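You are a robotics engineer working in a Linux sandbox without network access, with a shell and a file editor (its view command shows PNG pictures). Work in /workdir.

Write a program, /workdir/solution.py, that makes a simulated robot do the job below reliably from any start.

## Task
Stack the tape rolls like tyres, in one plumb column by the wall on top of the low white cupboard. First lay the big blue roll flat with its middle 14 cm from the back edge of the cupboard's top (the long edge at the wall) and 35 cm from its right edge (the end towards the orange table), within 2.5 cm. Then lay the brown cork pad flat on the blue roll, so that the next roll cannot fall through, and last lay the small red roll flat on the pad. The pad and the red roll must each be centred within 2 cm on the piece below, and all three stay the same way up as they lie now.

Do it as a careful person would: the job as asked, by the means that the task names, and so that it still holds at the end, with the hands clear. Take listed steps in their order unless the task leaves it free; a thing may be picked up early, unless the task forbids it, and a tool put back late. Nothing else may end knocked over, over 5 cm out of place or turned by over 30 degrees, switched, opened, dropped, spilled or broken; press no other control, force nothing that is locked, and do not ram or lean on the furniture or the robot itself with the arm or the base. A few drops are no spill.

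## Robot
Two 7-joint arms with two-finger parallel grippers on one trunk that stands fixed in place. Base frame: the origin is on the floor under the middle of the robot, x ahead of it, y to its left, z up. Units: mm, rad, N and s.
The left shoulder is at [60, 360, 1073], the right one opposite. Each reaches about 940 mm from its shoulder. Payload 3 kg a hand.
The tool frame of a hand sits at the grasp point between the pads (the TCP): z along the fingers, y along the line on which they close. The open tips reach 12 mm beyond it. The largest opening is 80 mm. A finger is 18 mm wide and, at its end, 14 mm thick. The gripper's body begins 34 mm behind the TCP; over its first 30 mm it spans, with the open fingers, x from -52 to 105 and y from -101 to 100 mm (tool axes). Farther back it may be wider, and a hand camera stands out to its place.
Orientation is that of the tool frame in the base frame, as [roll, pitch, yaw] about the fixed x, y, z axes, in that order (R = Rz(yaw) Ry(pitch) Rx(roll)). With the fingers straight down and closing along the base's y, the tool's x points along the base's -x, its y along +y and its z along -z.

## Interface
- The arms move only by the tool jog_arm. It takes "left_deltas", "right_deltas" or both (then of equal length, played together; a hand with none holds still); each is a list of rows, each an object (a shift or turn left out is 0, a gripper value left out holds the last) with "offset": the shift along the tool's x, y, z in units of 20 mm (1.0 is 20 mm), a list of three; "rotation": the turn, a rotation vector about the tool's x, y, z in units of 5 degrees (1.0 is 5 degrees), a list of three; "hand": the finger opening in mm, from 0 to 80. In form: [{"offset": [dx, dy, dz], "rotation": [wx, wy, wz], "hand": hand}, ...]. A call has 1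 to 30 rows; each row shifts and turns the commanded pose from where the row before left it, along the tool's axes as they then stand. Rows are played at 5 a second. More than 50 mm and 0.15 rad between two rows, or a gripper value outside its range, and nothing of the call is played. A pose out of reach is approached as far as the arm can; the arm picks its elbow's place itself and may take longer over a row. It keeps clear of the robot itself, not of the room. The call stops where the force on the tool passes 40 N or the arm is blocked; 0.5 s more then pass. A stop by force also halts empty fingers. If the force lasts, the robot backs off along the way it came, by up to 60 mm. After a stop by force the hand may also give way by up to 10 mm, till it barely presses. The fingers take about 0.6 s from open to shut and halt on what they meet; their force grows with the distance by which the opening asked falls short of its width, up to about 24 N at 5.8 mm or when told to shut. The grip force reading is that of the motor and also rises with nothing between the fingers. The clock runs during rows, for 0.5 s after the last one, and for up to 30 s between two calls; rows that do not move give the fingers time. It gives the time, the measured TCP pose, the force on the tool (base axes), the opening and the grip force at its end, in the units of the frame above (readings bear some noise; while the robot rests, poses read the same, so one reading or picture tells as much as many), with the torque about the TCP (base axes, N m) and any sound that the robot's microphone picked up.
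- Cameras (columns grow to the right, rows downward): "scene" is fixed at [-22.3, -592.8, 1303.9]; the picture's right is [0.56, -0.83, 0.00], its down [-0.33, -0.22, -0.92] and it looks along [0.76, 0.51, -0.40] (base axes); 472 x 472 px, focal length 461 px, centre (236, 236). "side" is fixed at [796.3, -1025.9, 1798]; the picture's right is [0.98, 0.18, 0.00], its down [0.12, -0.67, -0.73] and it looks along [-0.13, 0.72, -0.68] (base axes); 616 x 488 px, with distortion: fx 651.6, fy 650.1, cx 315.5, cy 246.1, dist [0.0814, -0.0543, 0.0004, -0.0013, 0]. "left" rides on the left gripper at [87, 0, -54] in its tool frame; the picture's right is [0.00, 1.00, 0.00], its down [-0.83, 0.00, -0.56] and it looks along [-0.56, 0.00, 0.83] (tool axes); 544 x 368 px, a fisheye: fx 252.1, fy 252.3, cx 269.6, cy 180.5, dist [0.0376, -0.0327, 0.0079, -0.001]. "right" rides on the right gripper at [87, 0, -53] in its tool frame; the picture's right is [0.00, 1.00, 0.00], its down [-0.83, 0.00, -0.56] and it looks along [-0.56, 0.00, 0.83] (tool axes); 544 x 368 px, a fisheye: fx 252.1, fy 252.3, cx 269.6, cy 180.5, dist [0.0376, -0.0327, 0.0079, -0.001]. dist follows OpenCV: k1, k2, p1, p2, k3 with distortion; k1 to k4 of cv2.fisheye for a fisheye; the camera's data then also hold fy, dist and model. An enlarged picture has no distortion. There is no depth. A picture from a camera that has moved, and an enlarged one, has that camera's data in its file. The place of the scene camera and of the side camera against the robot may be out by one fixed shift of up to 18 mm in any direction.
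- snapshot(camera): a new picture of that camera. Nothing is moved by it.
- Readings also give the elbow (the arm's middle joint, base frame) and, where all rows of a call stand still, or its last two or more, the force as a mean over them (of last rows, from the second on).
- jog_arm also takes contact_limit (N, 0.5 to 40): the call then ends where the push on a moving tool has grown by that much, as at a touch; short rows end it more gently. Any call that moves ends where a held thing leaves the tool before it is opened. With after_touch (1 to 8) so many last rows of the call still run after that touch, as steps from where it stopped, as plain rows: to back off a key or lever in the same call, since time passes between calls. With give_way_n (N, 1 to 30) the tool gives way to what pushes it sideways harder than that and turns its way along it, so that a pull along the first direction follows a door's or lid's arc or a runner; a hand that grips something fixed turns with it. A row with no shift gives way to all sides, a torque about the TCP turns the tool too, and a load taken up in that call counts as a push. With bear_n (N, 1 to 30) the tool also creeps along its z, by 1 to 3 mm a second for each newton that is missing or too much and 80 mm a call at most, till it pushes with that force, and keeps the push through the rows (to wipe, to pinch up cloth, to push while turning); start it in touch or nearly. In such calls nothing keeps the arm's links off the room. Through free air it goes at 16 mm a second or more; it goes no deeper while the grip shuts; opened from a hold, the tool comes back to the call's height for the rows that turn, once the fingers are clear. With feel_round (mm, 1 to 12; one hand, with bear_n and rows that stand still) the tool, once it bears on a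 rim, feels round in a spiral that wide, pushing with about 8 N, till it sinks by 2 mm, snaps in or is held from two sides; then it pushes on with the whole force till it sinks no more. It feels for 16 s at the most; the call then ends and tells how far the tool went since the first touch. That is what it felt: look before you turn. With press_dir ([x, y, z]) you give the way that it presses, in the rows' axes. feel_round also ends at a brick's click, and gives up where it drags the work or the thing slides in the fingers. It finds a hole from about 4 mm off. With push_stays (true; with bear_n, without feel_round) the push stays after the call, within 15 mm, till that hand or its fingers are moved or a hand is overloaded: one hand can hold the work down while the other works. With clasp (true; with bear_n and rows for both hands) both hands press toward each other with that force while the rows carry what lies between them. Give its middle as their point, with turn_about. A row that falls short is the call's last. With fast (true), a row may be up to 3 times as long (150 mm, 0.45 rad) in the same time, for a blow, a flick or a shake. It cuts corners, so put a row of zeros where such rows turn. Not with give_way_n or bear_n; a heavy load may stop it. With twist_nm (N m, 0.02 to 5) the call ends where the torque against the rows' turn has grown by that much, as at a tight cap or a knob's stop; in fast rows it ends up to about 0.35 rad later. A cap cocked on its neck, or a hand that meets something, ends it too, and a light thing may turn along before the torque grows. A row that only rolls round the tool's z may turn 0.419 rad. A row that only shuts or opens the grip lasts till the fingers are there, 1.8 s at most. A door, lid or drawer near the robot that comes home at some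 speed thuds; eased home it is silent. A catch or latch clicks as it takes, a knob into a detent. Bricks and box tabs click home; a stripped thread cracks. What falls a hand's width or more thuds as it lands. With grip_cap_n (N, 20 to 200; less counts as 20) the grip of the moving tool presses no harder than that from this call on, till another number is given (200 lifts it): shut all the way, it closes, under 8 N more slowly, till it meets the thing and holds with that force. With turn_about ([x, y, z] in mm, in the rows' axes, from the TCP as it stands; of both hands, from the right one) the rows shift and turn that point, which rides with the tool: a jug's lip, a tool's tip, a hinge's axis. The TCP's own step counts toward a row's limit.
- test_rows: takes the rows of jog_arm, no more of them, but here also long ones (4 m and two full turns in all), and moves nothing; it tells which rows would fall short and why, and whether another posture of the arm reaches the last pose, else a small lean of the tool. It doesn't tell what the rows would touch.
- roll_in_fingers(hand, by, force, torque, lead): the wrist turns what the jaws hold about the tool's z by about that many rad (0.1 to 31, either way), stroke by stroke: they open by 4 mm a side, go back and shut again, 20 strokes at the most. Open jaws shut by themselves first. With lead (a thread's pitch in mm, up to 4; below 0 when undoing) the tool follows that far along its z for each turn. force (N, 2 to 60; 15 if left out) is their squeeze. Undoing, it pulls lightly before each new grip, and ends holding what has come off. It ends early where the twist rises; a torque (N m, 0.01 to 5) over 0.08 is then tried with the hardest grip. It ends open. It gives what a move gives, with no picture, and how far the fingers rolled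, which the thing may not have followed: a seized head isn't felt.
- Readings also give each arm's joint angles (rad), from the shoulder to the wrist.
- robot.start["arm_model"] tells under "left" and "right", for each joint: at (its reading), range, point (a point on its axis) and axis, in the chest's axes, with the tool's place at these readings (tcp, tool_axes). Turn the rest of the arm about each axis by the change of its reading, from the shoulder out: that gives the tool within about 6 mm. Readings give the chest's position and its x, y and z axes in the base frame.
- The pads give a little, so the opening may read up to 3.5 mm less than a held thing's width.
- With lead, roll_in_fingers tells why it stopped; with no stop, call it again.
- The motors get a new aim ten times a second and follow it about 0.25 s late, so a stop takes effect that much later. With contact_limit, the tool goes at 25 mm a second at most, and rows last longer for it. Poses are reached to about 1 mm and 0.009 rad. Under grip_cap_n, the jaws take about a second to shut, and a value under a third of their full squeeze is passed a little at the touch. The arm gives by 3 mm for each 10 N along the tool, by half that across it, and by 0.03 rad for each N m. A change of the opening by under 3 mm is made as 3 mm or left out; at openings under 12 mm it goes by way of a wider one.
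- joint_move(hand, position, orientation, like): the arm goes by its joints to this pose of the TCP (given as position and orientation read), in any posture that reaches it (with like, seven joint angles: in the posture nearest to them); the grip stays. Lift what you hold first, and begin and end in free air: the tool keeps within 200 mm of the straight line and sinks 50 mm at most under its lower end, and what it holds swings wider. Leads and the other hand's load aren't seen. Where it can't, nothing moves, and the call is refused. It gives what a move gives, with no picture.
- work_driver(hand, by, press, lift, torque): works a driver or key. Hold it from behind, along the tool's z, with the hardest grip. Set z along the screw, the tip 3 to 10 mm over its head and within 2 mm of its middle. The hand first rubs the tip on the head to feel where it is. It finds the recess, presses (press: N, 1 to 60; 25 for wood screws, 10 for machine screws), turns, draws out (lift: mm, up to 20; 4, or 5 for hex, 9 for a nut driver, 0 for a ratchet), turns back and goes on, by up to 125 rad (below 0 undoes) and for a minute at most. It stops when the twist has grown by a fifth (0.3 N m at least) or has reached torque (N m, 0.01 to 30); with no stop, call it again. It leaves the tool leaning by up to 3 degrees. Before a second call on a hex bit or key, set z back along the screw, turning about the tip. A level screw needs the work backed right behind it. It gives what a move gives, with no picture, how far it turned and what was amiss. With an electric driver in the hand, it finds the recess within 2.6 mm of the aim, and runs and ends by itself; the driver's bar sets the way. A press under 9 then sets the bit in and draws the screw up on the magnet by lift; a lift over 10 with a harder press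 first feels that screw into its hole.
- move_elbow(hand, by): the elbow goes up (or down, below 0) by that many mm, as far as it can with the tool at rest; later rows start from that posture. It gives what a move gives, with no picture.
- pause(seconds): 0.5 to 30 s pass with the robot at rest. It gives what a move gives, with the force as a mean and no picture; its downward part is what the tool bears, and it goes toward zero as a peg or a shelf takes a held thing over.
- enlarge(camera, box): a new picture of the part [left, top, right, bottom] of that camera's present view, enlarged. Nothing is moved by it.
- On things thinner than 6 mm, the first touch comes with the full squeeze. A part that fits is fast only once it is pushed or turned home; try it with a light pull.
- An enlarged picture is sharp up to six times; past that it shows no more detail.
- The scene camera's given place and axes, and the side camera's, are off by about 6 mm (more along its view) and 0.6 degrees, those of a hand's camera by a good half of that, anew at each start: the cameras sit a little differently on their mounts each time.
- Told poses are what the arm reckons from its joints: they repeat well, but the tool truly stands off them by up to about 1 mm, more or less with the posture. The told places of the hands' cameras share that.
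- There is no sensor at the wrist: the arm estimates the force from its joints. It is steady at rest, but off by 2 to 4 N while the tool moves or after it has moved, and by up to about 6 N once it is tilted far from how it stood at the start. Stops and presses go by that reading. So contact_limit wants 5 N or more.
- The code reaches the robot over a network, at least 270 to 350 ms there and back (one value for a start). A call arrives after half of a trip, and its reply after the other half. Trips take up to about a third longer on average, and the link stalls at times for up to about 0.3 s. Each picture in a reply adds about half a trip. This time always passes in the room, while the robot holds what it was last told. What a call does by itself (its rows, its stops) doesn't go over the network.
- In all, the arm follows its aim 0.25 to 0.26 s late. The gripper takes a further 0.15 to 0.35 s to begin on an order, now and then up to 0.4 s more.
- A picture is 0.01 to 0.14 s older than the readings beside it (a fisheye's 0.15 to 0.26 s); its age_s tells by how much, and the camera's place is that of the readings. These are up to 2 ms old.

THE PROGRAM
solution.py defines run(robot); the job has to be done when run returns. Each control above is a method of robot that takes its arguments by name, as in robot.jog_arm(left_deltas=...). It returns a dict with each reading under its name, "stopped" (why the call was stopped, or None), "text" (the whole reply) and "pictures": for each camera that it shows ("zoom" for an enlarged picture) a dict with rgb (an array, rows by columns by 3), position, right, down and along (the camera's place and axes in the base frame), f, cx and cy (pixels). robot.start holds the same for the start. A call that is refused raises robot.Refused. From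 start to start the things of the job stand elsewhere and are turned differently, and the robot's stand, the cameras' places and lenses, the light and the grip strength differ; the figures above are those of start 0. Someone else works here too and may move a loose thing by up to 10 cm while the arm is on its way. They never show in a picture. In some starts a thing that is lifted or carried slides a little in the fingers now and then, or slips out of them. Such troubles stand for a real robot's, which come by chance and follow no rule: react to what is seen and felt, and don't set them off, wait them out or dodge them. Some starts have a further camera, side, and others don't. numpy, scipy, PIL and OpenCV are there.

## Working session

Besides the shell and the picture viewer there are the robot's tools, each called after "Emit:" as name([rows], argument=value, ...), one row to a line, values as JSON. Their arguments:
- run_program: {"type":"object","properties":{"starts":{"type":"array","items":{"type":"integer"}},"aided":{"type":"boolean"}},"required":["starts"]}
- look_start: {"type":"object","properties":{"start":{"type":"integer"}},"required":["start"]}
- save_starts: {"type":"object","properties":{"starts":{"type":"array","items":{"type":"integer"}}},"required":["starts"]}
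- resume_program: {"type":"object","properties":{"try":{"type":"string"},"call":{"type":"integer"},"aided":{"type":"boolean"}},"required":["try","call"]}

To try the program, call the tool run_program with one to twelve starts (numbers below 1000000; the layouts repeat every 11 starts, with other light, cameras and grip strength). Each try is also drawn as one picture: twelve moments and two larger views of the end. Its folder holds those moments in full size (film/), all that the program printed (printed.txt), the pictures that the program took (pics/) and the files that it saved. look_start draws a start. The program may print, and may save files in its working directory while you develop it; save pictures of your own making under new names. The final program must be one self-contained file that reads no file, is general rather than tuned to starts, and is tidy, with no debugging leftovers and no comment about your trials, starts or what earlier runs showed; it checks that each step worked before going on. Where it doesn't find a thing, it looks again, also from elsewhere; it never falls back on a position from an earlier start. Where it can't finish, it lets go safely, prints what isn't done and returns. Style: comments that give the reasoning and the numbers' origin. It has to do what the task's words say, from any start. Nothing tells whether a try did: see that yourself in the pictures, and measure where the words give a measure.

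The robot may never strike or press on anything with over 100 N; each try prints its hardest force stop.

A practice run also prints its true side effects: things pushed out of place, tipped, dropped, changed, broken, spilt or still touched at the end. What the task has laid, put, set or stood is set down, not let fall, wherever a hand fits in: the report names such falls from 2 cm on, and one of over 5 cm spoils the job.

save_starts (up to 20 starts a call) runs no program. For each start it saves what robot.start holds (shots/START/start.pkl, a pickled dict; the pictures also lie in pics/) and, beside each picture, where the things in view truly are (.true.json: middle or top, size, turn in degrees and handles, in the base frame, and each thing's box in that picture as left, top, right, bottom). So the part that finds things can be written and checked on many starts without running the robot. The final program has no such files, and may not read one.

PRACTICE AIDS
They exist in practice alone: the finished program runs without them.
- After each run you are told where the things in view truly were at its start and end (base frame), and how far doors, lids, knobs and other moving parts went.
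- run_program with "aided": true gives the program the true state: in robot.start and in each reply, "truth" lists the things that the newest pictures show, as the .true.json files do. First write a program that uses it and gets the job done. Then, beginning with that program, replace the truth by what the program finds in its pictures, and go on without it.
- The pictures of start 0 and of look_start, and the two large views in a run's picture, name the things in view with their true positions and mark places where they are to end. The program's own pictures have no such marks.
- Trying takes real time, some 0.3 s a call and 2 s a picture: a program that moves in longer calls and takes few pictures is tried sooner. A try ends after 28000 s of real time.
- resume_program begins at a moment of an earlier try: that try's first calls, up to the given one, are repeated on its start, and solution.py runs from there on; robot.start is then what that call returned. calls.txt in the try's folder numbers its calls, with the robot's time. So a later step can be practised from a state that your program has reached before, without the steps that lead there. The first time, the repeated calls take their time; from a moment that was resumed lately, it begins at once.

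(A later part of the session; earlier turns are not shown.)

```bash
cd /workdir; cat -n dev/src.py | sed -n 760,1100p; cat dev/x_spots.py; cat dev/build.sh; cat dev/tail.py
```

```text
   760	        below = PIECES[PIECES.index(piece) - 1]
   761	        return np.append(self.places[below][:2, 3], self.levels(piece)[-1] + piece.half[2])
   762	
   763	    def in_place(self, piece):
   764	        where, target = self.places[piece], self.target(piece)
   765	        tolerance = PLACE_TOLERANCE if piece is BLUE else CENTRE_TOLERANCE
   766	        if self.rider(piece):
   767	            tolerance *= 1.5
   768	        return apart(where[:3, 3], target) < tolerance and abs(where[2, 3] - target[2]) < 8 and tilt(where) < 0.25
   769	
   770	    def undone(self):
   771	        """The pieces from the lowest one that is out of place up."""
   772	        return list(itertools.dropwhile(lambda piece: piece in self.places and self.in_place(piece), PIECES))
   773	
   774	    def obstacles(self, *without):
   775	        skins = [apply(where, piece.skin) for piece, where in self.places.items() if piece not in without]
   776	        return np.vstack([self.bystanders, *skins])
   777	
   778	    def rider(self, piece):
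   779	        """A piece that lies or leans on this one and would be lifted with it, or None."""
   780	        lifted = nudged(self.places[piece], 6 * UP)
   781	        for other, where in self.places.items():
   782	            if where[2, 3] > lifted[2, 3] - 2 and piece.clearance(lifted, apply(where, other.skin)) < 1:
   783	                return other
   784	        return None
   785	
   786	    def next_step(self):
   787	        """The piece to move now and where to: the next of the column, unless another is in its way."""
   788	        piece, *later = self.undone()
   789	        target = self.target(piece)
   790	        blockers = [other for other in later
   791	                    if apart(apply(self.places[other], other.skin), target).min() < piece.radius + 6]
   792	        mover = blockers[-1] if blockers else piece
   793	        while rider := self.rider(mover):
   794	            mover = rider
   795	        if mover is not piece and (target := next(self.free_spots(mover), None)) is None:
   796	            raise GiveUp(f"there is no free spot for the {mover.name}")
   797	        return mover, target
   798	
   799	    def free_spots(self, piece):
   800	        """Places for the piece's middle with room for a hand all round, off the column's; nearest first.
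   801	        The fingers need 25 mm beside the piece, and the hand's body 120 mm to things that reach up to it."""
   802	        spots = plane(self.top.frame, np.arange(-self.top.depth, -FROM_BACK, 20), np.arange(0, self.top.length, 20))
   803	        spots = spots.reshape(-1, 3) + piece.half[2] * UP
   804	        others = np.vstack([self.obstacles(piece), self.target(BLUE) + BLUE.skin])
   805	        room = np.where(others[:, 2] > self.top.level + 46, 120, piece.radius + 30)
   806	        return (spot for spot in spots[np.argsort(apart(spots, self.places[piece][:3, 3]))]
   807	                if self.top.inset(spot) > piece.radius + 10 and 330 < apart(spot, SHOULDER) < 760
   808	                and np.all(apart(others, spot) > room))
   809	
   810	    def awkwardness(self, tool, opening, obstacles, floor):
   811	        """A cost for a hand pose: its strain and its want of room; infinite if it can't be had.
   812	        What stands beside the cupboard isn't mapped, so the hand stays within 100 mm of its ends."""
   813	        if (cost := strain(tool)) == np.inf:
   814	            return cost
   815	        corners = hand_corners(tool, opening)
   816	        along = within(self.top.frame, corners)[:, 1]
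   817	        room = min(hand_clearance(tool, opening, obstacles), self.top.wall_gap(tool))
   818	        if room < LEAST_ROOM or corners[:, 2].min() < floor + LEAST_ROOM or \
   819	                along.min() < -100 or along.max() > self.top.length + 100:
   820	            return np.inf
   821	        return cost + 30 / min(room, 30)
   822	
   823	    def feasible(self, piece, options, opening):
   824	        """Those of the piece's grips or presses that the hand can take where it lies, cheapest first."""
   825	        where, others = self.places[piece], self.obstacles(piece)
   826	        floor = min(self.top.level, piece.foot(where))
   827	        # A small cost for turning keeps the choice steady from one look to the next.
   828	        options = [(cost + np.linalg.norm(difference(self.arm.aim, where @ grip)[1]) / 2
   829	                    + self.awkwardness(where @ grip, opening, others, floor), grip) for cost, grip in options]
   830	        return sorted((option for option in options if option[0] < np.inf), key=lambda option: option[0])
   831	
   832	    def plan_lift(self, piece, destination):
   833	        """The best plan for lifting the piece to the destination, or None."""
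   834	        where, others = self.places[piece], self.obstacles(piece)
   835	        floor = destination[2] - piece.half[2]
   836	        if floor > self.top.level + 5:
   837	            others = others[others[:, 2] > floor + 5]
   838	        plans = []
   839	        for cost, grip in self.feasible(piece, piece.grips(), piece.opening)[:60]:
   840	            ends = [(abs(turn), pose(destination, nudged(levelled(where), turn=turn * UP)[:3, :3]))
   841	                    for turn in np.arange(-4, 5) * 0.4]
   842	            more, end = min(((turn + self.awkwardness(end @ grip, piece.opening, others, floor), end)
   843	                             for turn, end in ends), key=lambda option: option[0])
   844	            plans.append((cost + more, where @ grip, end @ grip, end))
   845	        for cost, take, put, end in sorted(plans, key=lambda option: option[0])[:15]:
   846	            if cost < np.inf and self.arm.can_reach([nudged(take, 80 * UP), take, nudged(put, 30 * UP), put]):
   847	                return Plan(take, piece.opening, end)
   848	        return None
   849	
   850	    def plan_drag(self, piece):
   851	        """A plan for drawing a piece that the fingers can't get round to a free spot, or None."""
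   852	        where, others = self.places[piece], self.obstacles(piece)
   853	        presses = self.feasible(piece, piece.presses(), 0)[:20]
   854	        least = min(piece.clearance(where, others), LEAST_ROOM) - 1  # it may touch something already
   855	        for spot in self.free_spots(piece):
   856	            way = line([where, pose((*spot[:2], where[2, 3]), where[:3, :3])], 8)
   857	            if len(way) < 3 or any(piece.clearance(station, others) < least for station in way):
   858	                continue
   859	            for _, press in presses:
   860	                if (all(self.awkwardness(station @ press, 0, others, self.top.level) < np.inf for station in way)
   861	                        and self.arm.can_reach([nudged(where @ press, 80 * UP), where @ press, way[-1] @ press])):
   862	                    return Plan(where @ press, 0, way[-1])
   863	        return None
   864	
   865	    def route(self, piece, grip, start, end):
   866	        """Hand poses that carry the piece from start to just above end: as low as things allow, and
   867	        rather round a thing than over it. Straight and bent ways are tried, and the cheapest taken.
   868	        It comes in legs, which end where the piece is about to pass over something."""
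   869	        others = self.obstacles(piece)
   870	        shift, turn = difference(start, end)
   871	        sideways = np.cross(UP, shift) / max(apart(shift, 0), 1.0)
   872	        best, least = None, np.inf
   873	        for bend, part in [(0, 0.5), *itertools.product((-45, 45, -90, 90, -135, 135), (0.3, 0.6))]:
   874	            stations = [start, *line([start, nudged(start, part * shift + bend * sideways, part * turn), end], 15)]
   875	            tools, lifts, cost = [], [], 0.0
   876	            for where in stations:
   877	                tool = self.top.off_wall(where @ grip)
   878	                tool[2, 3] += self.top.level + CARRY_HEIGHT - piece.foot(where)
   879	                where = tool @ np.linalg.inv(grip)
   880	                close, lift = others[apart(others, tool[:3, 3]) < 160], 0
   881	                while min(piece.clearance(nudged(where, lift * UP), close),
   882	                          hand_clearance(nudged(tool, lift * UP), piece.width, close)) < CARRY_ROOM:
   883	                    lift += 2
   884	                tools.append(tool)
   885	                lifts.append(lift + SAG * (lift > 0))
   886	                cost += 1 + lift / 6 + min(strain(tool), 50) / 5 + 20 * (self.top.inset(where[:3, 3]) < 30)
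   887	                if cost > least:
   888	                    break
   889	            else:
   890	                best, least = (tools, lifts), cost
   891	        # The arm lags and cuts corners, so it rises two stations early and sinks two late.
   892	        tools, lifts = best[0], ndimage.maximum_filter1d(best[1], 5)
   893	        rises = np.flatnonzero(np.diff(lifts > 0, prepend=False) & (lifts > 0))
   894	        return np.split(np.array([nudged(tool, lift * UP) for tool, lift in zip(tools, lifts)]), np.maximum(rises, 1))
   895	
   896	    # Moving
   897	
   898	    def travel(self, target):
   899	        """Take the empty hand to a pose: straight if that is a small correction, else up and over."""
   900	        if near(self.arm.aim, target, 15, 0.2):
   901	            return self.arm.move(target, 15)
   902	        height = self.top.level + TRAVEL_HEIGHT
   903	        up, over = (nudged(tool, max(height - tool[2, 3], 0) * UP) for tool in (self.arm.aim, target))
   904	        across = [self.top.off_wall(tool) for tool in line([up, over], 35)]
   905	        return self.arm.follow(line([self.arm.aim, up], 25) + across + line([over, target], 25))
   906	
   907	    def transfer(self, piece, destination):
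   908	        """Move the piece there, or failing that into the open. Where a step goes wrong this ends with
   909	        an empty hand, and the next survey tells how things stand."""
   910	        if (plan := self.approach(piece, destination)) is None:
   911	            return
   912	        origin = self.places[piece]
   913	        if plan.opening == 0:
   914	            self.drag(piece, plan)
   915	        elif self.take(piece, plan) and self.carry(piece, plan.end) and not self.centre(piece, plan.end):
   916	            self.carry(piece, levelled(origin))
   917	        self.let_go()
   918	
   919	    def approach(self, piece, destination):
   920	        """Bring the fingertips to just above the piece; gives the plan that holds there, or None."""
   921	        looked = False
   922	        for _ in range(6):
   923	            where = self.places[piece]
   924	            if tilt(where) > 0.9:
   925	                raise GiveUp(f"the {piece.name} stands on edge, and which side was up can't be told")
   926	            if (plan := self.plan_lift(piece, destination) or self.plan_drag(piece)) is None:
   927	                raise GiveUp(f"the hand can't get at the {piece.name}")
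   928	            self.arm.set_fingers(plan.opening)
   929	            # The fingers go down square to the piece, from where their tips just clear it.
   930	            tips = within(where, hand_corners(plan.tool, plan.opening))[:, 2].min()
   931	            above = nudged(plan.tool, where[:3, 2] * (piece.half[2] - tips + LOOK_GAP))
   932	            if looked and near(self.arm.aim, above, 6, 0.1):
   933	                return plan if self.arm.follow([above, nudged(above, where[:3, 2] * (5 - LOOK_GAP))]) else None
   934	            # The piece may be moved while the hand is on its way, so only a look from here counts.
   935	            if not self.travel(above) or not (looked := self.sight(piece, [self.close_look(piece)])):
   936	                break
   937	        return None
   938	
   939	    def drag(self, piece, plan):
   940	        """Bear lightly on the piece and draw it along: the rubber tips grip it better than the top does."""
   941	        where = self.places[piece]
   942	        if self.arm.feel(nudged(plan.tool, -5 * where[:3, 2])):
   943	            self.arm.move(nudged(self.arm.aim, difference(where, plan.end)[0]), 6, bear_n=6)
   944	
   945	    def take(self, piece, plan):
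   946	        """Go down round the piece and grip it; False if it isn't then held as planned."""
   947	        where, start = self.places[piece], self.arm.aim
   948	        self.arm.feel(plan.tool)
   949	        if near(self.arm.aim, plan.tool, 4, 0.05):
   950	            self.arm.set_fingers(0)
   951	            if self.arm.holds(piece) and self.see_held(piece, self.close_look(piece)) and near(self.places[piece], where, 12, 0.4):
   952	                return True
   953	            self.held = None
   954	            self.arm.set_fingers(piece.opening)
   955	        self.arm.move(start, 8)
   956	        return False
   957	
   958	    def see_held(self, piece, view):
   959	        """Measure how the piece sits in the fingers: held is (piece, the hand's pose in its frame)."""
   960	        guess = self.places[piece] if self.held is None else self.arm.aim @ np.linalg.inv(self.held[1])
   961	        where = fit(piece, [view], guess, lean=True)
   962	        if match(piece, [view], where) < GOOD_MATCH:
   963	            return False
   964	        self.places[piece], self.held = where, (piece, np.linalg.inv(where) @ self.arm.aim)
   965	        view.hide(piece, where)
   966	        return True
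   967	
   968	    def carry(self, piece, end):
   969	        """Carry the held piece to just above that pose; False if it slipped or the arm was stopped.
   970	        A piece that slid down in the fingers would sweep along what it passes, so before each such
   971	        pass it is looked at, and the hand goes higher by as much as it sags."""
   972	        def hang():
   973	            return self.arm.aim[2, 3] - piece.foot(self.arm.aim @ np.linalg.inv(self.held[1]))
   974	
   975	        grip, sag = self.held[1], 0.0
   976	        for number, leg in enumerate(self.route(piece, grip, self.arm.aim @ np.linalg.inv(grip), end)):
   977	            if number:
   978	                before = hang()
   979	                if not self.see_held(piece, self.close_look(piece)) or not near(self.held[1], grip, 25, 0.35):
   980	                    return False
   981	                sag += max(hang() - before, 0)
   982	            first, *others = [nudged(tool, sag * UP) for tool in leg] or [self.arm.aim]
   983	            if not self.arm.follow(line([self.arm.aim, first], 12) + line([first, *others], 25)):
   984	                return False
   985	        return self.arm.holds(piece)
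   986	
   987	    def centre(self, piece, end):
   988	        """The piece may have slid in the fingers, and the one below may have been moved: look, and
   989	        bring the piece level and over its place. False if that place is gone."""
   990	        view = self.close_look(piece)
   991	        self.see_held(piece, view)
   992	        middle = end[:3, 3]
   993	        if middle[2] - piece.half[2] > self.top.level + 5:
   994	            below = PIECES[PIECES.index(piece) - 1]
   995	            seen = fit(below, [view], levelled(self.places[below]), height_spread=1.0)
   996	            if match(below, [view], seen) < 0.6 or apart(seen[:3, 3], middle) > 20:
   997	                return False
   998	            middle = seen[:3, 3]
   999	        grip = self.held[1]
  1000	        where = self.arm.aim @ np.linalg.inv(grip)
  1001	        target = pose((*middle[:2], where[2, 3]), levelled(where)[:3, :3]) @ grip
  1002	        self.arm.move(self.top.off_wall(target), 10)
  1003	        return True
  1004	
  1005	    def let_go(self):
  1006	        """Set down what the hand holds on whatever is below it, and draw the fingers clear."""
  1007	        if self.held and self.arm.holds(self.held[0]):
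  1008	            piece, grip = self.held
  1009	            drop = piece.foot(self.arm.aim @ np.linalg.inv(grip)) - self.top.level
  1010	            self.arm.feel(nudged(self.arm.aim, -(drop + 6) * UP))
  1011	            self.places[piece] = self.arm.aim @ np.linalg.inv(grip)
  1012	            self.arm.set_fingers(piece.opening)
  1013	        self.held = None
  1014	        self.arm.move(nudged(self.arm.aim, 30 * UP), 8)
  1015	
  1016	
  1017	def run(robot):
  1018	    job = Job(robot)
  1019	    try:
  1020	        job.do()
  1021	        print("Done: the blue roll, the cork pad and the red roll stand in one column.")
  1022	    except (GiveUp, robot.Refused) as trouble:
  1023	        job.let_go()
  1024	        print(f"Stopped: {trouble}. Not in place: {', '.join(piece.name for piece in job.undone())}.")


# puts the pieces in awkward places first, then lets the job run
MOST_STEPS = 30
_do = Job.do
def shove(self, piece, xy, heading=None):
    """drag the piece to xy, as far as it goes"""
    self.survey()
    where = self.places[piece]
    if heading is not None:
        plan = self.approach(piece, where[:3, 3])
        if plan and self.take(piece, plan):
            h = np.arctan2(self.places[piece][1, 0], self.places[piece][0, 0])
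            self.carry(piece, nudged(levelled(self.places[piece]), turn=((heading - h + np.pi / 2) % np.pi - np.pi / 2) * UP))
        self.let_go(); self.survey(); where = self.places[piece]
    end = pose((*xy, where[2, 3]), where[:3, :3])
    others = self.obstacles(piece)
    for _, press in self.feasible(piece, piece.presses(), 0):
        if self.awkwardness(end @ press, 0, others, self.top.level) < np.inf: break
    else:
        _say('  SHOVE impossible', piece.name, xy); return
    self.arm.set_fingers(0)
    self.travel(nudged(where @ press, 8 * UP))
    if self.arm.feel(nudged(where @ press, -5 * UP)):
        for p in line([self.arm.aim, nudged(self.arm.aim, difference(where, end)[0])], 150):
            self.arm.move(pose((*p[:2, 3], self.arm.aim[2, 3]), p[:3, :3]), 8, bear_n=6)
    self.let_go()
    _say('  SHOVE', piece.name, xy)
def do(self):
    self.arm.upright("left", LEFT_REST)
    self.find_top()
    T = self.top; pl = {p: w[:3, 3] for p, w in self.places.items()}
    key = (round(T.frame[0, 3] / 50) * 50, round(pl[BLUE][0] / 20) * 20)
    _say('  KEY', key)
    if key[0] > 900:      # far: pad on the column's place, red at the wall
        shove(self, RED, T.point(36, 520)[:2]); shove(self, PAD, T.point(140, 370)[:2])
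    elif key[0] > 800:    # pad flat at the wall, red beside the stamp
        shove(self, PAD, T.point(42, 480)[:2], np.pi / 2); shove(self, RED, T.point(110, 150)[:2])
    elif key[0] > 680:    # blue at the wall, pad against it
        shove(self, BLUE, T.point(62, 250)[:2]); shove(self, PAD, T.point(156, 270)[:2], np.pi / 2)
    elif key[1] == 440:   # pad near the shoulder, red on the column's place
        shove(self, PAD, (292, -350), np.pi / 2); shove(self, RED, T.point(150, 380)[:2])
    elif key[1] in (320, 340):   # red against the pad, blue beside the stamp
        shove(self, BLUE, T.point(185, 80)[:2]); shove(self, RED, pl[PAD][:2] + (70, -5))
    else:                 # pad by the stamp
        shove(self, BLUE, T.point(280, 300)[:2]) if False else None
        shove(self, PAD, T.point(120, 170)[:2], 0.0)
    self.survey()
    _say('  ===== GO -> ')
    for _ in range(MOST_STEPS):
        if not self.undone(): return
        self.transfer(*self.next_step()); self.survey()
    raise GiveUp('too many')
Job.do = do
#!/bin/sh
cd /workdir; cat dev/src.py dev/tail.py $@ > solution.py


# ===== development logging (not part of the final program) =====
import pickle as _pk, time as _tm, traceback as _tb
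np.set_printoptions(precision=1, suppress=True, linewidth=200)
_LOG = []; _TXT = []
def _say(*a): _TXT.append(' '.join(str(x) for x in a))
class _Rec:
    def __init__(s, r):
        s._r = r; s.start = dict(r.start); s.Refused = r.Refused
        if 'right' not in (s.start.get('pictures') or {}): s.start['pictures'] = r.snapshot(camera='right')['pictures']
        _LOG.append(('start', s.start))
    def __getattr__(s, n):
        f = getattr(s._r, n)
        def g(**k):
            r = f(**k); _LOG.append((n, r))
            if n == 'test_rows':
                if 'every row is in reach' not in r['text']: _say('      test_rows:', r['text'][:200].replace('\n', ' '))
            elif 'right_position' in r:
                extra = [l for l in r['text'].split('\n') if not l.startswith(('clock', 'left_', 'right_', 'chest', 'right joints allow'))]
                _say('     ', len(_LOG) - 1, n, len(k.get('right_deltas', [])), 't', r['clock'], r['right_position'], 'F', r['right_ft_force'], 'w', r['right_grip_width'], 'q3', r['right_joint angles'][2], 'STOP ' + r['stopped'][:90] if r['stopped'] else ' '.join(extra)[:160])
            else: _say('     ', len(_LOG) - 1, n, *[f"| {t['name'][:4]} {t['centre']} h{t['yaw']:.0f} t{t['tilt']}" for t in r.get('truth') or [] if t['name'] in ('masking tape', 'cork pad', 'insulating tape')])
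            return r
        return g
def _p(w): return None if w is None else f'{w[:3, 3]} h{np.degrees(np.arctan2(w[1, 0], w[0, 0])):.0f} t{np.degrees(tilt(w)):.0f}'
def _h(w): return f'{w[:3, 3]} h{np.degrees(np.arctan2(-w[1, 0], -w[0, 0])):.0f} lean{np.degrees(np.pi - tilt(w)):.0f}'
def _wrap(cls, name, fmt):
    f = getattr(cls, name)
    def g(s, *a, **k):
        t = _tm.process_time(); r = f(s, *a, **k); _say(f'  {name} [{_tm.process_time() - t:.1f}s]', fmt(s, a, r)); return r
    setattr(cls, name, g)
_wrap(Job, 'sight', lambda s, a, r: f'{a[0].name} {r} {_p(s.places.get(a[0]))}')
_wrap(Job, 'see_held', lambda s, a, r: f'{a[0].name} {r} {_p(s.places.get(a[0]))} grip {s.held and s.held[1][:3, 3]}')
for _n in ('plan_lift', 'plan_drag'): _wrap(Job, _n, lambda s, a, r: r and f'{_h(r[0])} -> {_p(r[2])}')
_wrap(Job, 'route', lambda s, a, r: [[tuple(int(v) for v in t[:3, 3]) for t in l[::3]] for l in r])
_wrap(Job, 'next_step', lambda s, a, r: f'===== {r[0].name} -> {r[1]}')
_wrap(Job, 'centre', lambda s, a, r: r)
_wrap(Job, 'find_top', lambda s, a, r: f'{_p(s.top.frame)} {s.top.depth} {s.top.length} goal {s.target(BLUE)}')
def _bys(s, a, r):
    t = r[r[:, 2] > s.level + 6]
    return f'{len(r)} pts; tall {t.min(0) if len(t) else None} {t.max(0) if len(t) else None}'
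_wrap(Top, 'bystanders', _bys)
_locate = locate
def locate(piece, views, *a):
    r = _locate(piece, views, *a)
    if r is None or match(piece, views, r) < 0.93: _say('    locate', piece.name, r is not None and round(match(piece, views, r), 2))
    return r
_run = run
def run(robot):
    try: _run(_Rec(robot))
    except Exception: _say(_tb.format_exc()); print(_tb.format_exc()[-600:])
    finally:
        _pk.dump(_LOG, open('log.pkl', 'wb')); open('trace.txt', 'w').write('\n'.join(_TXT) + '\n')
        print('steps:', [l.split('=====')[1].split(' ->')[0].split()[0] for l in _TXT if '=====' in l])
```

```bash
cd /workdir; cat dev/brief.py; for s in 0 24; do echo == $s; python3 dev/brief.py runs/011_start$s | tail -60; done
```

```text
"""brief.py rundir: the trace without routine rows; truth only where it changes"""
import sys,re
for run in sys.argv[1:]:
    print('#####',run); last={}; pend=''
    for l in open(run+'/trace.txt'):
        l=l.rstrip()
        if 'snapshot' in l:
            parts=l.split('|')[1:]
            for p in parts:
                k=p.split()[0]; last[k]=p.strip()
            continue
        if re.match(r'\s+\d+ (jog_arm|joint_move|pause)',l):
            if 'STOP' in l and ('changed by' not in l): print('   ',l.strip()[:150])
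            elif 'STOP' in l and '-v' in sys.argv: print('   ',l.strip()[:60])
            continue
        if any(k in l for k in ('bystanders','route','see_held','centre')) and 'False' not in l: continue
        if l.startswith('  sight'):
            k={'blue':'mask','cork':'cork','red':'insu'}[l.split(']')[1].split()[0]]
            t=last.get(k,'')
            if 'True' in l and re.search(r' t[0-3]$',l) and t.endswith(' t0'): continue
            l+='   TRUE '+t
        print(re.sub(r' \[0\.\ds\]','',l)[:170])
== 0
##### runs/011_start0
  find_top [3.5s] [ 943.9 -456.2  800.5] h0 t0 394.0 802.0 goal [ 803.9 -106.2  813. ]
  KEY (950, 660)
  SHOVE impossible red roll [907.9  63.8]
  SHOVE cork pad [803.9 -86.2]
  ===== GO ->
== 24
##### runs/011_start24
  find_top [3.1s] [ 843.9 -463.   799.1] h0 t0 396.0 798.0 goal [ 703.9 -113.   811.6]
  KEY (850, 520)
  plan_lift [580.6 -69.7 815.3] h-2 lean0 -> [580.6 -69.7 807.3] h178 t0
  plan_lift [581.6 -68.2 815.9] h-2 lean0 -> [580.6 -69.7 807.3] h178 t0
    40 jog_arm 15 t 75.8 [655.8, -32.6, 831.4] F [1.2, -0.8, 1.0] w 10.1 q3 0.033 STOP stopped in row 15 (right hand): the force on the tool passed its li
  SHOVE cork pad [801.9  17. ]
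  SHOVE red roll [ 733.9 -313. ]
  ===== GO ->
  next_step ===== blue roll -> [ 703.9 -113.   811.6]
  plan_lift [ 514.9 -412.4  817.4] h-0 lean0 -> [ 703.9 -113.   811.6] h-0 t0
  plan_lift [ 514.9 -411.1  816. ] h-0 lean0 -> [ 703.9 -113.   811.6] h-0 t0
  next_step ===== cork pad -> [ 702.6 -114.5  833.1]
  plan_lift None
  plan_drag None
```

```bash
cd /workdir; for s in 24 28 10; do echo == $s; grep -n -B3 -A2 "STOP.*force\|STOP.*40" runs/011_start$s/trace.txt | grep -v "has grown" | cut -c1-220 | head -30; done; grep -c STOP runs/011_start*/trace.txt; grep -h STOP runs/011_start*/trace.txt | sed 's/.*STOP//' | cut -c1-60 | sort | uniq -c
```

```text
== 24
38-  see_held [0.0s] cork pad True [581.6 -68.1 807.8] h178 t0 grip [0.1 0.2 8.1]
39-  route [0.1s] [[(581, -68, 836), (581, -68, 836), (581, -68, 836), (581, -68, 836), (581, -68, 836)]]
40-      27 jog_arm 16 t 44.0 [581.1, -67.9, 836.5] F [0.5, -0.6, -0.7] w 69.3 q3 -0.278 
41:      28 jog_arm 18 t 48.5 [581.8, -67.9, 816.2] F [0.8, 0.6, 0.8] w 69.3 q3 -0.253 STOP stopped in row 18 (right hand): the force on the tool changed by as much as was asked; the
42-      29 jog_arm 2 t 50.1 [581.7, -67.9, 816.1] F [0.3, 1.0, -0.5] w 80.0 q3 -0.262 
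43-      30 jog_arm 4 t 51.7 [581.5, -68.2, 845.9] F [0.8, 0.2, -1.4] w 80.0 q3 -0.283 
--
53-  bystanders [0.0s] 1200 pts; tall [ 727.9 -423.   815.1] [ 783.9 -343.   899.1]
54-      37 jog_arm 2 t 66.1 [573.7, -312.5, 1149.6] F [1.7, -1.1, -1.4] w 0.0 q3 -0.155 
55-      38 jog_arm 15 t 69.9 [562.0, -68.5, 837.6] F [0.1, 0.0, -1.2] w 0.0 q3 -0.049 
56:      39 jog_arm 9 t 72.2 [561.9, -69.1, 831.5] F [0.7, 0.5, -0.5] w 0.0 q3 -0.056 STOP stopped in row 7 (right hand): the force on the tool changed by as much as was asked; the 
57:      40 jog_arm 15 t 75.8 [655.8, -32.6, 831.4] F [1.2, -0.8, 1.0] w 10.1 q3 0.033 STOP stopped in row 15 (right hand): the force on the tool passed its limit at 40 N (the readin
58-      41 jog_arm 17 t 80.1 [782.7, 18.2, 831.2] F [-0.6, -1.4, 3.5] w 0.0 q3 0.091 stops so far: 1, the hardest at 40 N
59-      42 jog_arm 4 t 81.7 [782.3, 17.8, 859.7] F [0.3, 0.6, -1.1] w 0.0 q3 0.094 stops so far: 1, the hardest at 40 N
--
71-  bystanders [0.0s] 1197 pts; tall [ 727.9 -423.   815.1] [ 783.9 -343.   899.1]
72-      50 jog_arm 2 t 96.9 [574.1, -313.1, 1148.9] F [1.1, -0.7, -1.5] w 0.0 q3 -0.155 stops so far: 1, the hardest at 40 N
73-      51 jog_arm 16 t 101.0 [646.3, -245.4, 840.5] F [-0.8, 0.7, -1.6] w 0.0 q3 -0.161 stops so far: 1, the hardest at 40 N
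74:      52 jog_arm 9 t 103.5 [646.2, -245.6, 832.5] F [-0.4, 0.3, -1.2] w 0.0 q3 -0.162 STOP stopped in row 9 (right hand): the force on the tool changed by as much as was asked; the 
75-      53 jog_arm 11 t 106.6 [717.0, -296.9, 832.2] F [0.2, 0.7, 2.7] w 0.0 q3 -0.143 stops so far: 1, the hardest at 40 N
76-      54 jog_arm 4 t 108.3 [717.5, -296.4, 861.2] F [1.1, -0.5, 1.0] w 0.0 q3 -0.14 stops so far: 1, the hardest at 40 N
--
105-  see_held [0.1s] blue roll True [ 704.  -114.   831.4] h-0 t0 grip [ -0.7 -45.3   4.8]
106-      73 jog_arm 1 t 144.1 [703.2, -159.9, 836.0] F [0.1, 0.2, -3.3] w 18.5 q3 -0.136 stops so far: 1, the hardest at 40 N
107-  centre [0.2s] True
108:      74 jog_arm 18 t 148.2 [703.2, -159.8, 815.5] F [0.8, 0.1, 0.5] w 18.5 q3 -0.129 STOP stopped in row 16 (right hand): the force on the tool changed by as much as was asked; the
109-      75 jog_arm 2 t 149.9 [703.0, -159.7, 815.4] F [0.4, 0.3, 0.3] w 44.5 q3 -0.134 stops so far: 1, the hardest at 40 N
110-      76 jog_arm 4 t 151.5 [702.2, -159.6, 845.1] F [2.0, -0.6, -2.1] w 44.5 q3 -0.14 stops so far: 1, the hardest at 40 N
== 28
28-  bystanders [0.0s] 1108 pts; tall [ 579.9 -419.3  816.1] [ 628.4 -339.1  900.1]
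29-      19 jog_arm 2 t 33.4 [421.4, -30.7, 1150.0] F [1.4, 0.8, 0.2] w 0.0 q3 -0.084 
30-      20 jog_arm 15 t 37.3 [363.6, -309.9, 845.4] F [-0.1, 1.5, 0.0] w 0.0 q3 -0.466 
31:      21 jog_arm 9 t 39.8 [364.3, -309.3, 836.3] F [1.1, 0.3, -0.3] w 0.0 q3 -0.475 STOP stopped in row 8 (right hand): the force on the tool changed by as much as was asked; the 
32-      22 jog_arm 17 t 44.0 [482.3, -243.2, 835.9] F [-3.8, -0.7, 4.8] w 0.0 q3 -0.375 
33-      23 jog_arm 17 t 48.3 [599.5, -176.9, 835.3] F [-2.3, 0.0, 6.0] w 0.0 q3 -0.298 
--
55-  see_held [0.0s] cork pad True [ 436.5 -166.4  807. ] h118 t1 grip [0.  0.9 8.1]
56-  route [0.0s] [[(435, -166, 837), (435, -166, 837)]]
57-      39 jog_arm 7 t 76.9 [435.9, -166.3, 837.9] F [-0.1, -0.2, -1.0] w 69.5 q3 -0.159 
58:      40 jog_arm 18 t 81.4 [435.9, -166.4, 815.6] F [0.8, -0.1, 1.9] w 69.5 q3 -0.141 STOP stopped in row 18 (right hand): the force on the tool changed by as much as was asked; the
59-      41 jog_arm 2 t 83.0 [435.9, -166.4, 815.6] F [0.9, -0.2, 1.4] w 80.0 q3 -0.141 
60-      42 jog_arm 4 t 84.7 [435.6, -166.6, 845.5] F [1.6, 0.9, -2.1] w 80.0 q3 -0.162 
--
70-  bystanders [0.0s] 1111 pts; tall [ 579.9 -419.3  816.1] [ 628.4 -339.1  900.1]
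71-      49 jog_arm 2 t 98.9 [423.4, -310.4, 1150.1] F [0.6, 0.1, 0.6] w 0.0 q3 0.005 
72-      50 jog_arm 13 t 102.4 [432.6, -166.8, 837.8] F [1.7, 2.0, 1.8] w 0.0 q3 0.248 
73:      51 jog_arm 9 t 104.9 [432.8, -167.0, 828.9] F [0.7, 1.4, 2.4] w 0.0 q3 0.236 STOP stopped in row 8 (right hand): the force on the tool changed by as much as was asked; the 
74:      52 jog_arm 14 t 106.2 [442.5, -168.6, 828.8] F [1.3, -0.5, -0.1] w 0.0 q3 0.23 STOP stopped in row 3 (right hand): the force on the tool passed its limit at 40 N (the reading
75-      53 jog_arm 4 t 107.9 [442.2, -168.1, 859.1] F [0.1, 0.0, -2.3] w 0.0 q3 0.257 stops so far: 1, the hardest at 40 N
76-  SHOVE cork pad [ 536.8 -189.6]
--
108-  see_held [0.1s] blue roll True [ 553.1 -111.4  831.7] h0 t1 grip [-5.9 50.5 12.7]
109-      75 jog_arm 1 t 144.3 [546.1, -59.0, 843.7] F [0.4, -0.6, -1.7] w 19.1 q3 -0.646 stops so far: 1, the hardest at 40 N
110-  centre [0.1s] True
111:      76 jog_arm 17 t 148.5 [546.6, -59.1, 821.6] F [0.1, -0.1, -0.1] w 19.1 q3 -0.648 STOP stopped in row 17 (right hand): the force on the tool changed by as much as was asked; the
112-      77 jog_arm 2 t 150.1 [546.5, -59.2, 821.5] F [1.6, 0.8, 0.5] w 43.9 q3 -0.646 stops so far: 1, the hardest at 40 N
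113-      78 jog_arm 4 t 151.8 [546.0, -59.7, 851.7] F [-0.5, -0.7, -3.3] w 43.9 q3 -0.644 stops so far: 1, the hardest at 40 N
--
142-  see_held [0.0s] cork pad True [ 543.2 -105.6  849.6] h90 t0 grip [-10.    1.5   8.4]
== 10
38-  see_held [0.0s] cork pad True [ 320.6 -238.4  809.5] h95 t1 grip [10.4 -0.9  9.6]
39-  route [0.0s] [[(320, -228, 839)]]
40-      27 jog_arm 4 t 43.1 [321.4, -228.1, 838.8] F [-0.2, -2.2, -0.9] w 69.5 q3 -0.264 
41:      28 jog_arm 18 t 47.3 [321.8, -227.7, 818.9] F [1.1, -1.6, -0.5] w 69.5 q3 -0.26 STOP stopped in row 16 (right hand): the force on the tool changed by as much as was asked; the
42-      29 jog_arm 2 t 48.9 [321.2, -228.0, 819.1] F [0.8, -1.2, -1.9] w 80.1 q3 -0.26 
43-      30 jog_arm 4 t 50.5 [320.8, -228.5, 848.5] F [0.1, -1.4, -1.4] w 80.1 q3 -0.257 
--
53-  bystanders [0.0s] 1434 pts; tall [ 525.  -425.2  814.2] [ 581.6 -328.8  910.2]
54-      37 jog_arm 2 t 66.4 [380.8, -28.3, 1150.3] F [0.5, -1.3, 0.8] w 0.0 q3 0.047 
55-      38 jog_arm 14 t 70.0 [321.6, -239.5, 839.7] F [1.3, -3.1, 0.4] w 0.0 q3 -0.223 
56:      39 jog_arm 9 t 72.2 [321.6, -238.9, 832.6] F [1.2, -1.7, 0.9] w 0.0 q3 -0.22 STOP stopped in row 7 (right hand): the force on the tool changed by as much as was asked; the 
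57-      40 jog_arm 15 t 76.0 [291.9, -349.5, 832.4] F [2.3, 1.8, 4.6] w 0.0 q3 -0.361 
58-      41 jog_arm 4 t 77.6 [291.2, -350.3, 860.9] F [0.4, -1.4, -2.1] w 0.0 q3 -0.843 
--
70-  bystanders [0.0s] 1371 pts; tall [ 525.  -425.2  814.2] [ 581.6 -336.8  910.2]
71-      49 jog_arm 2 t 94.2 [380.4, -28.1, 1150.7] F [0.2, -0.5, 0.5] w 0.0 q3 0.021 
72-      50 jog_arm 12 t 97.4 [389.6, -122.4, 840.2] F [0.3, -1.8, -1.0] w 0.0 q3 -0.002 
73:      51 jog_arm 9 t 100.1 [389.8, -122.6, 831.5] F [0.0, -0.4, -1.6] w 0.0 q3 0.0 STOP stopped in row 9 (right hand): the force on the tool changed by as much as was asked; the 
74-      52 jog_arm 17 t 104.3 [519.2, -93.7, 831.9] F [-0.8, -0.2, 6.7] w 0.0 q3 -0.016 
75-      53 jog_arm 4 t 106.0 [518.7, -93.8, 858.6] F [1.8, -1.4, -2.1] w 0.0 q3 -0.017 
--
103-  see_held [0.1s] red roll True [406.  -38.  829.2] h0 t0 grip [ 1.  -0.2  8.4]
104-      71 jog_arm 1 t 136.1 [407.7, -38.4, 837.7] F [0.2, 0.4, -0.9] w 61.6 q3 0.216 
105-  centre [0.1s] True
106:      72 jog_arm 17 t 140.2 [408.0, -37.9, 817.7] F [-0.7, -0.5, -0.5] w 61.6 q3 0.197 STOP stopped in row 16 (right hand): the force on the tool changed by as much as was asked; the
107-      73 jog_arm 2 t 141.8 [408.1, -37.9, 817.7] F [-0.7, -0.5, -0.6] w 80.1 q3 0.197 
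108-      74 jog_arm 4 t 143.4 [407.1, -38.0, 847.4] F [0.6, -1.1, -1.8] w 80.1 q3 0.227 
--
134-  see_held [0.1s] blue roll True [ 511.7 -106.9  832.1] h0 t0 grip [-12.   44.6   5.3]
135-      92 jog_arm 1 t 174.0 [499.0, -62.4, 836.8] F [-0.7, -1.2, -2.4] w 18.5 q3 0.171 
runs/011_start0/trace.txt:1
runs/011_start10/trace.txt:8
runs/011_start23/trace.txt:6
runs/011_start24/trace.txt:5
runs/011_start26/trace.txt:6
runs/011_start28/trace.txt:7
      1  stopped in row 1 (right hand): the held thing left the tool
      1  stopped in row 14 (right hand): the force on the tool chang
      3  stopped in row 15 (right hand): the force on the tool chang
      1  stopped in row 15 (right hand): the force on the tool passe
      8  stopped in row 16 (right hand): the force on the tool chang
      1  stopped in row 17 (right hand): the force on the tool chang
      4  stopped in row 18 (right hand): the force on the tool chang
      1  stopped in row 28 (right hand): the force on the tool chang
      1  stopped in row 3 (right hand): the force on the tool passed
      1  stopped in row 6 (right hand): the force on the tool change
      1  stopped in row 6 (right hand): the force on the tool passed
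      2  stopped in row 7 (right hand): the force on the tool change
      5  stopped in row 8 (right hand): the force on the tool change
      3  stopped in row 9 (right hand): the force on the tool change
```

```bash
cd /workdir; cat dev/load.py | head -60; python3 - <<'E'
import pickle
for s,i in ((24,40),(28,52)):
    L=pickle.load(open(f'runs/011_start{s}/log.pkl','rb'))
    print(L[i][1]['text'][:1500]); print('----')
E
grep -n "passed its" runs/011_start10/trace.txt | cut -c1-200; grep -n -B8 "passed its" runs/011_start10/trace.txt | cut -c1-200
```

```text
import sys,pickle,cv2,numpy as np
sys.path.insert(0,'/workdir/dev'); import src as S
from scipy.spatial.transform import Rotation as Ro
np.set_printoptions(precision=1,suppress=True,linewidth=200)
def toolof(r): return S.pose(r['right_position'],Ro.from_euler('xyz',r['right_orientation']).as_matrix())
class Run:
    def __init__(s,run):
        s.L=L=pickle.load(open(f'/workdir/runs/{run}/log.pkl','rb'))
        st=L[0][1]; s.cam=S.Camera(st['pictures']['right'],toolof(st))
        s.cam.calibrate([r['pictures']['right'] for n,r in L if n=='snapshot'][:2])
    def reading(s,i): return [r for n,r in s.L[:i] if 'right_grip_width' in r][-1]
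    def view(s,i,*a): return S.View(s.cam,s.L[i][1]['pictures']['right'],s.reading(i)['right_grip_width'],*a)
    def truth(s,i):
        T={}
        for n,r in s.L[:i+1]:
            for t in r.get('truth') or []: T[t['name']]=t
        return T
def P(w): return None if w is None else f'{w[:3, 3]} h{np.degrees(np.arctan2(w[1, 0], w[0, 0])):.0f} t{np.degrees(S.tilt(w)):.0f}'
clock: 75.8
left_position: [380.0, 290.0, 1300.5]
left_orientation: [3.14, 0.002, 3.141]
left_ft_force: [-0.7, -1.4, -0.1]
left_wrist_torque: [0.21, -0.15, 0.09]
left_grip_width: 80.0
left_gripper_force: 0.0
left_joint angles: [0.204, -0.663, 0.007, 2.096, 0.003, 1.709, 0.209]
left_elbow: [-67.1, 386.0, 1373.0]
right_position: [655.8, -32.6, 831.4]
right_orientation: [3.14, 0.297, 3.138]
right_ft_force: [1.2, -0.8, 1.0]
right_wrist_torque: [0.05, 0.02, 0.06]
right_grip_width: 10.1
right_gripper_force: 0.1
right_joint angles: [0.468, 0.644, 0.033, 1.874, -0.424, 0.393, 0.869]
right_elbow: [286.9, -242.1, 1276.0]
right joints allow a turn about the tool's z of: [2.094, -4.887]
chest position: [0.0, 0.0, 1073.1]
chest axes: [[1.0, 0.0, 0.0001], [0.0, 1.0, 0.0001], [-0.0001, -0.0001, 1.0]]
stops so far: 1, the hardest at 40 N
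stopped in row 15 (right hand): the force on the tool passed its limit at 40 N (the readings are from after the stop); the commanded pose is now the measured one
----
clock: 106.2
left_position: [380.0, 290.2, 1300.1]
left_orientation: [3.142, 0.003, -3.142]
left_ft_force: [1.0, -0.5, -0.2]
left_wrist_torque: [0.08, 0.31, 0.12]
left_grip_width: 80.0
left_gripper_force: 0.1
left_joint angles: [0.208, -0.665, 0.005, 2.1, 0.003, 1.705, 0.211]
left_elbow: [-68.0, 386.1, 1373.1]
right_position: [442.5, -168.6, 828.8]
right_orientation: [-3.141, -0.002, -3.138]
right_ft_force: [1.3, -0.5, -0.1]
right_wrist_torque: [-0.05, 0.08, 0.07]
right_grip_width: 0.0
right_gripper_force: 0.0
right_joint angles: [0.211, 0.175, 0.23, 2.632, -0.119, 0.344, 0.545]
right_elbow: [186.9, -313.9, 1369.9]
right joints allow a turn about the tool's z of: [1.571, -4.887]
chest position: [-0.2, -0.1, 1073.1]
chest axes: [[1.0, 0.0, 0.0], [0.0, 1.0, 0.0], [0.0, 0.0, 1.0]]
stops so far: 1, the hardest at 40 N
stopped in row 3 (right hand): the force on the tool passed its limit at 40 N (the readings are from after the stop); the commanded pose is now the measured one
----
161:      109 jog_arm 7 t 203.1 [294.1, -342.8, 832.7] F [-0.8, 0.0, 0.2] w 9.9 q3 -0.684 STOP stopped in row 6 (right hand): the force on the tool passed its limit at 40 N (the reading
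153-  plan_drag [0.1s] [ 295.5 -342.   829.6] h-0 lean17 -> [ 388.9 -318.2  806.5] h90 t0
154-      104 jog_arm 2 t 195.7 [382.9, -308.3, 1150.1] F [0.1, -2.5, -1.5] w 0.0 q3 -0.002 
155-      105 jog_arm 12 t 199.0 [294.8, -341.5, 844.3] F [0.0, -1.0, -0.7] w 0.0 q3 -0.445 
156-      106 snapshot | mask [511.0, -108.0, 812.0] h-20 t0 | cork [294.0, -343.0, 809.0] h90 t0 | insu [408.0, -39.0, 809.0] h-17 t0
157-  sight [0.1s] cork pad True [ 294.3 -342.7  810.4] h90 t0
158-  plan_lift [0.0s] None
159-  plan_drag [0.1s] [ 294.3 -342.7  833.5] h-0 lean17 -> [ 388.9 -318.2  810.4] h90 t0
160-      108 jog_arm 2 t 201.2 [294.5, -342.6, 838.4] F [0.5, -0.6, -0.1] w 0.0 q3 -0.677 
161:      109 jog_arm 7 t 203.1 [294.1, -342.8, 832.7] F [-0.8, 0.0, 0.2] w 9.9 q3 -0.684 STOP stopped in row 6 (right hand): the force on the tool passed its limit at 40 N (the reading
```

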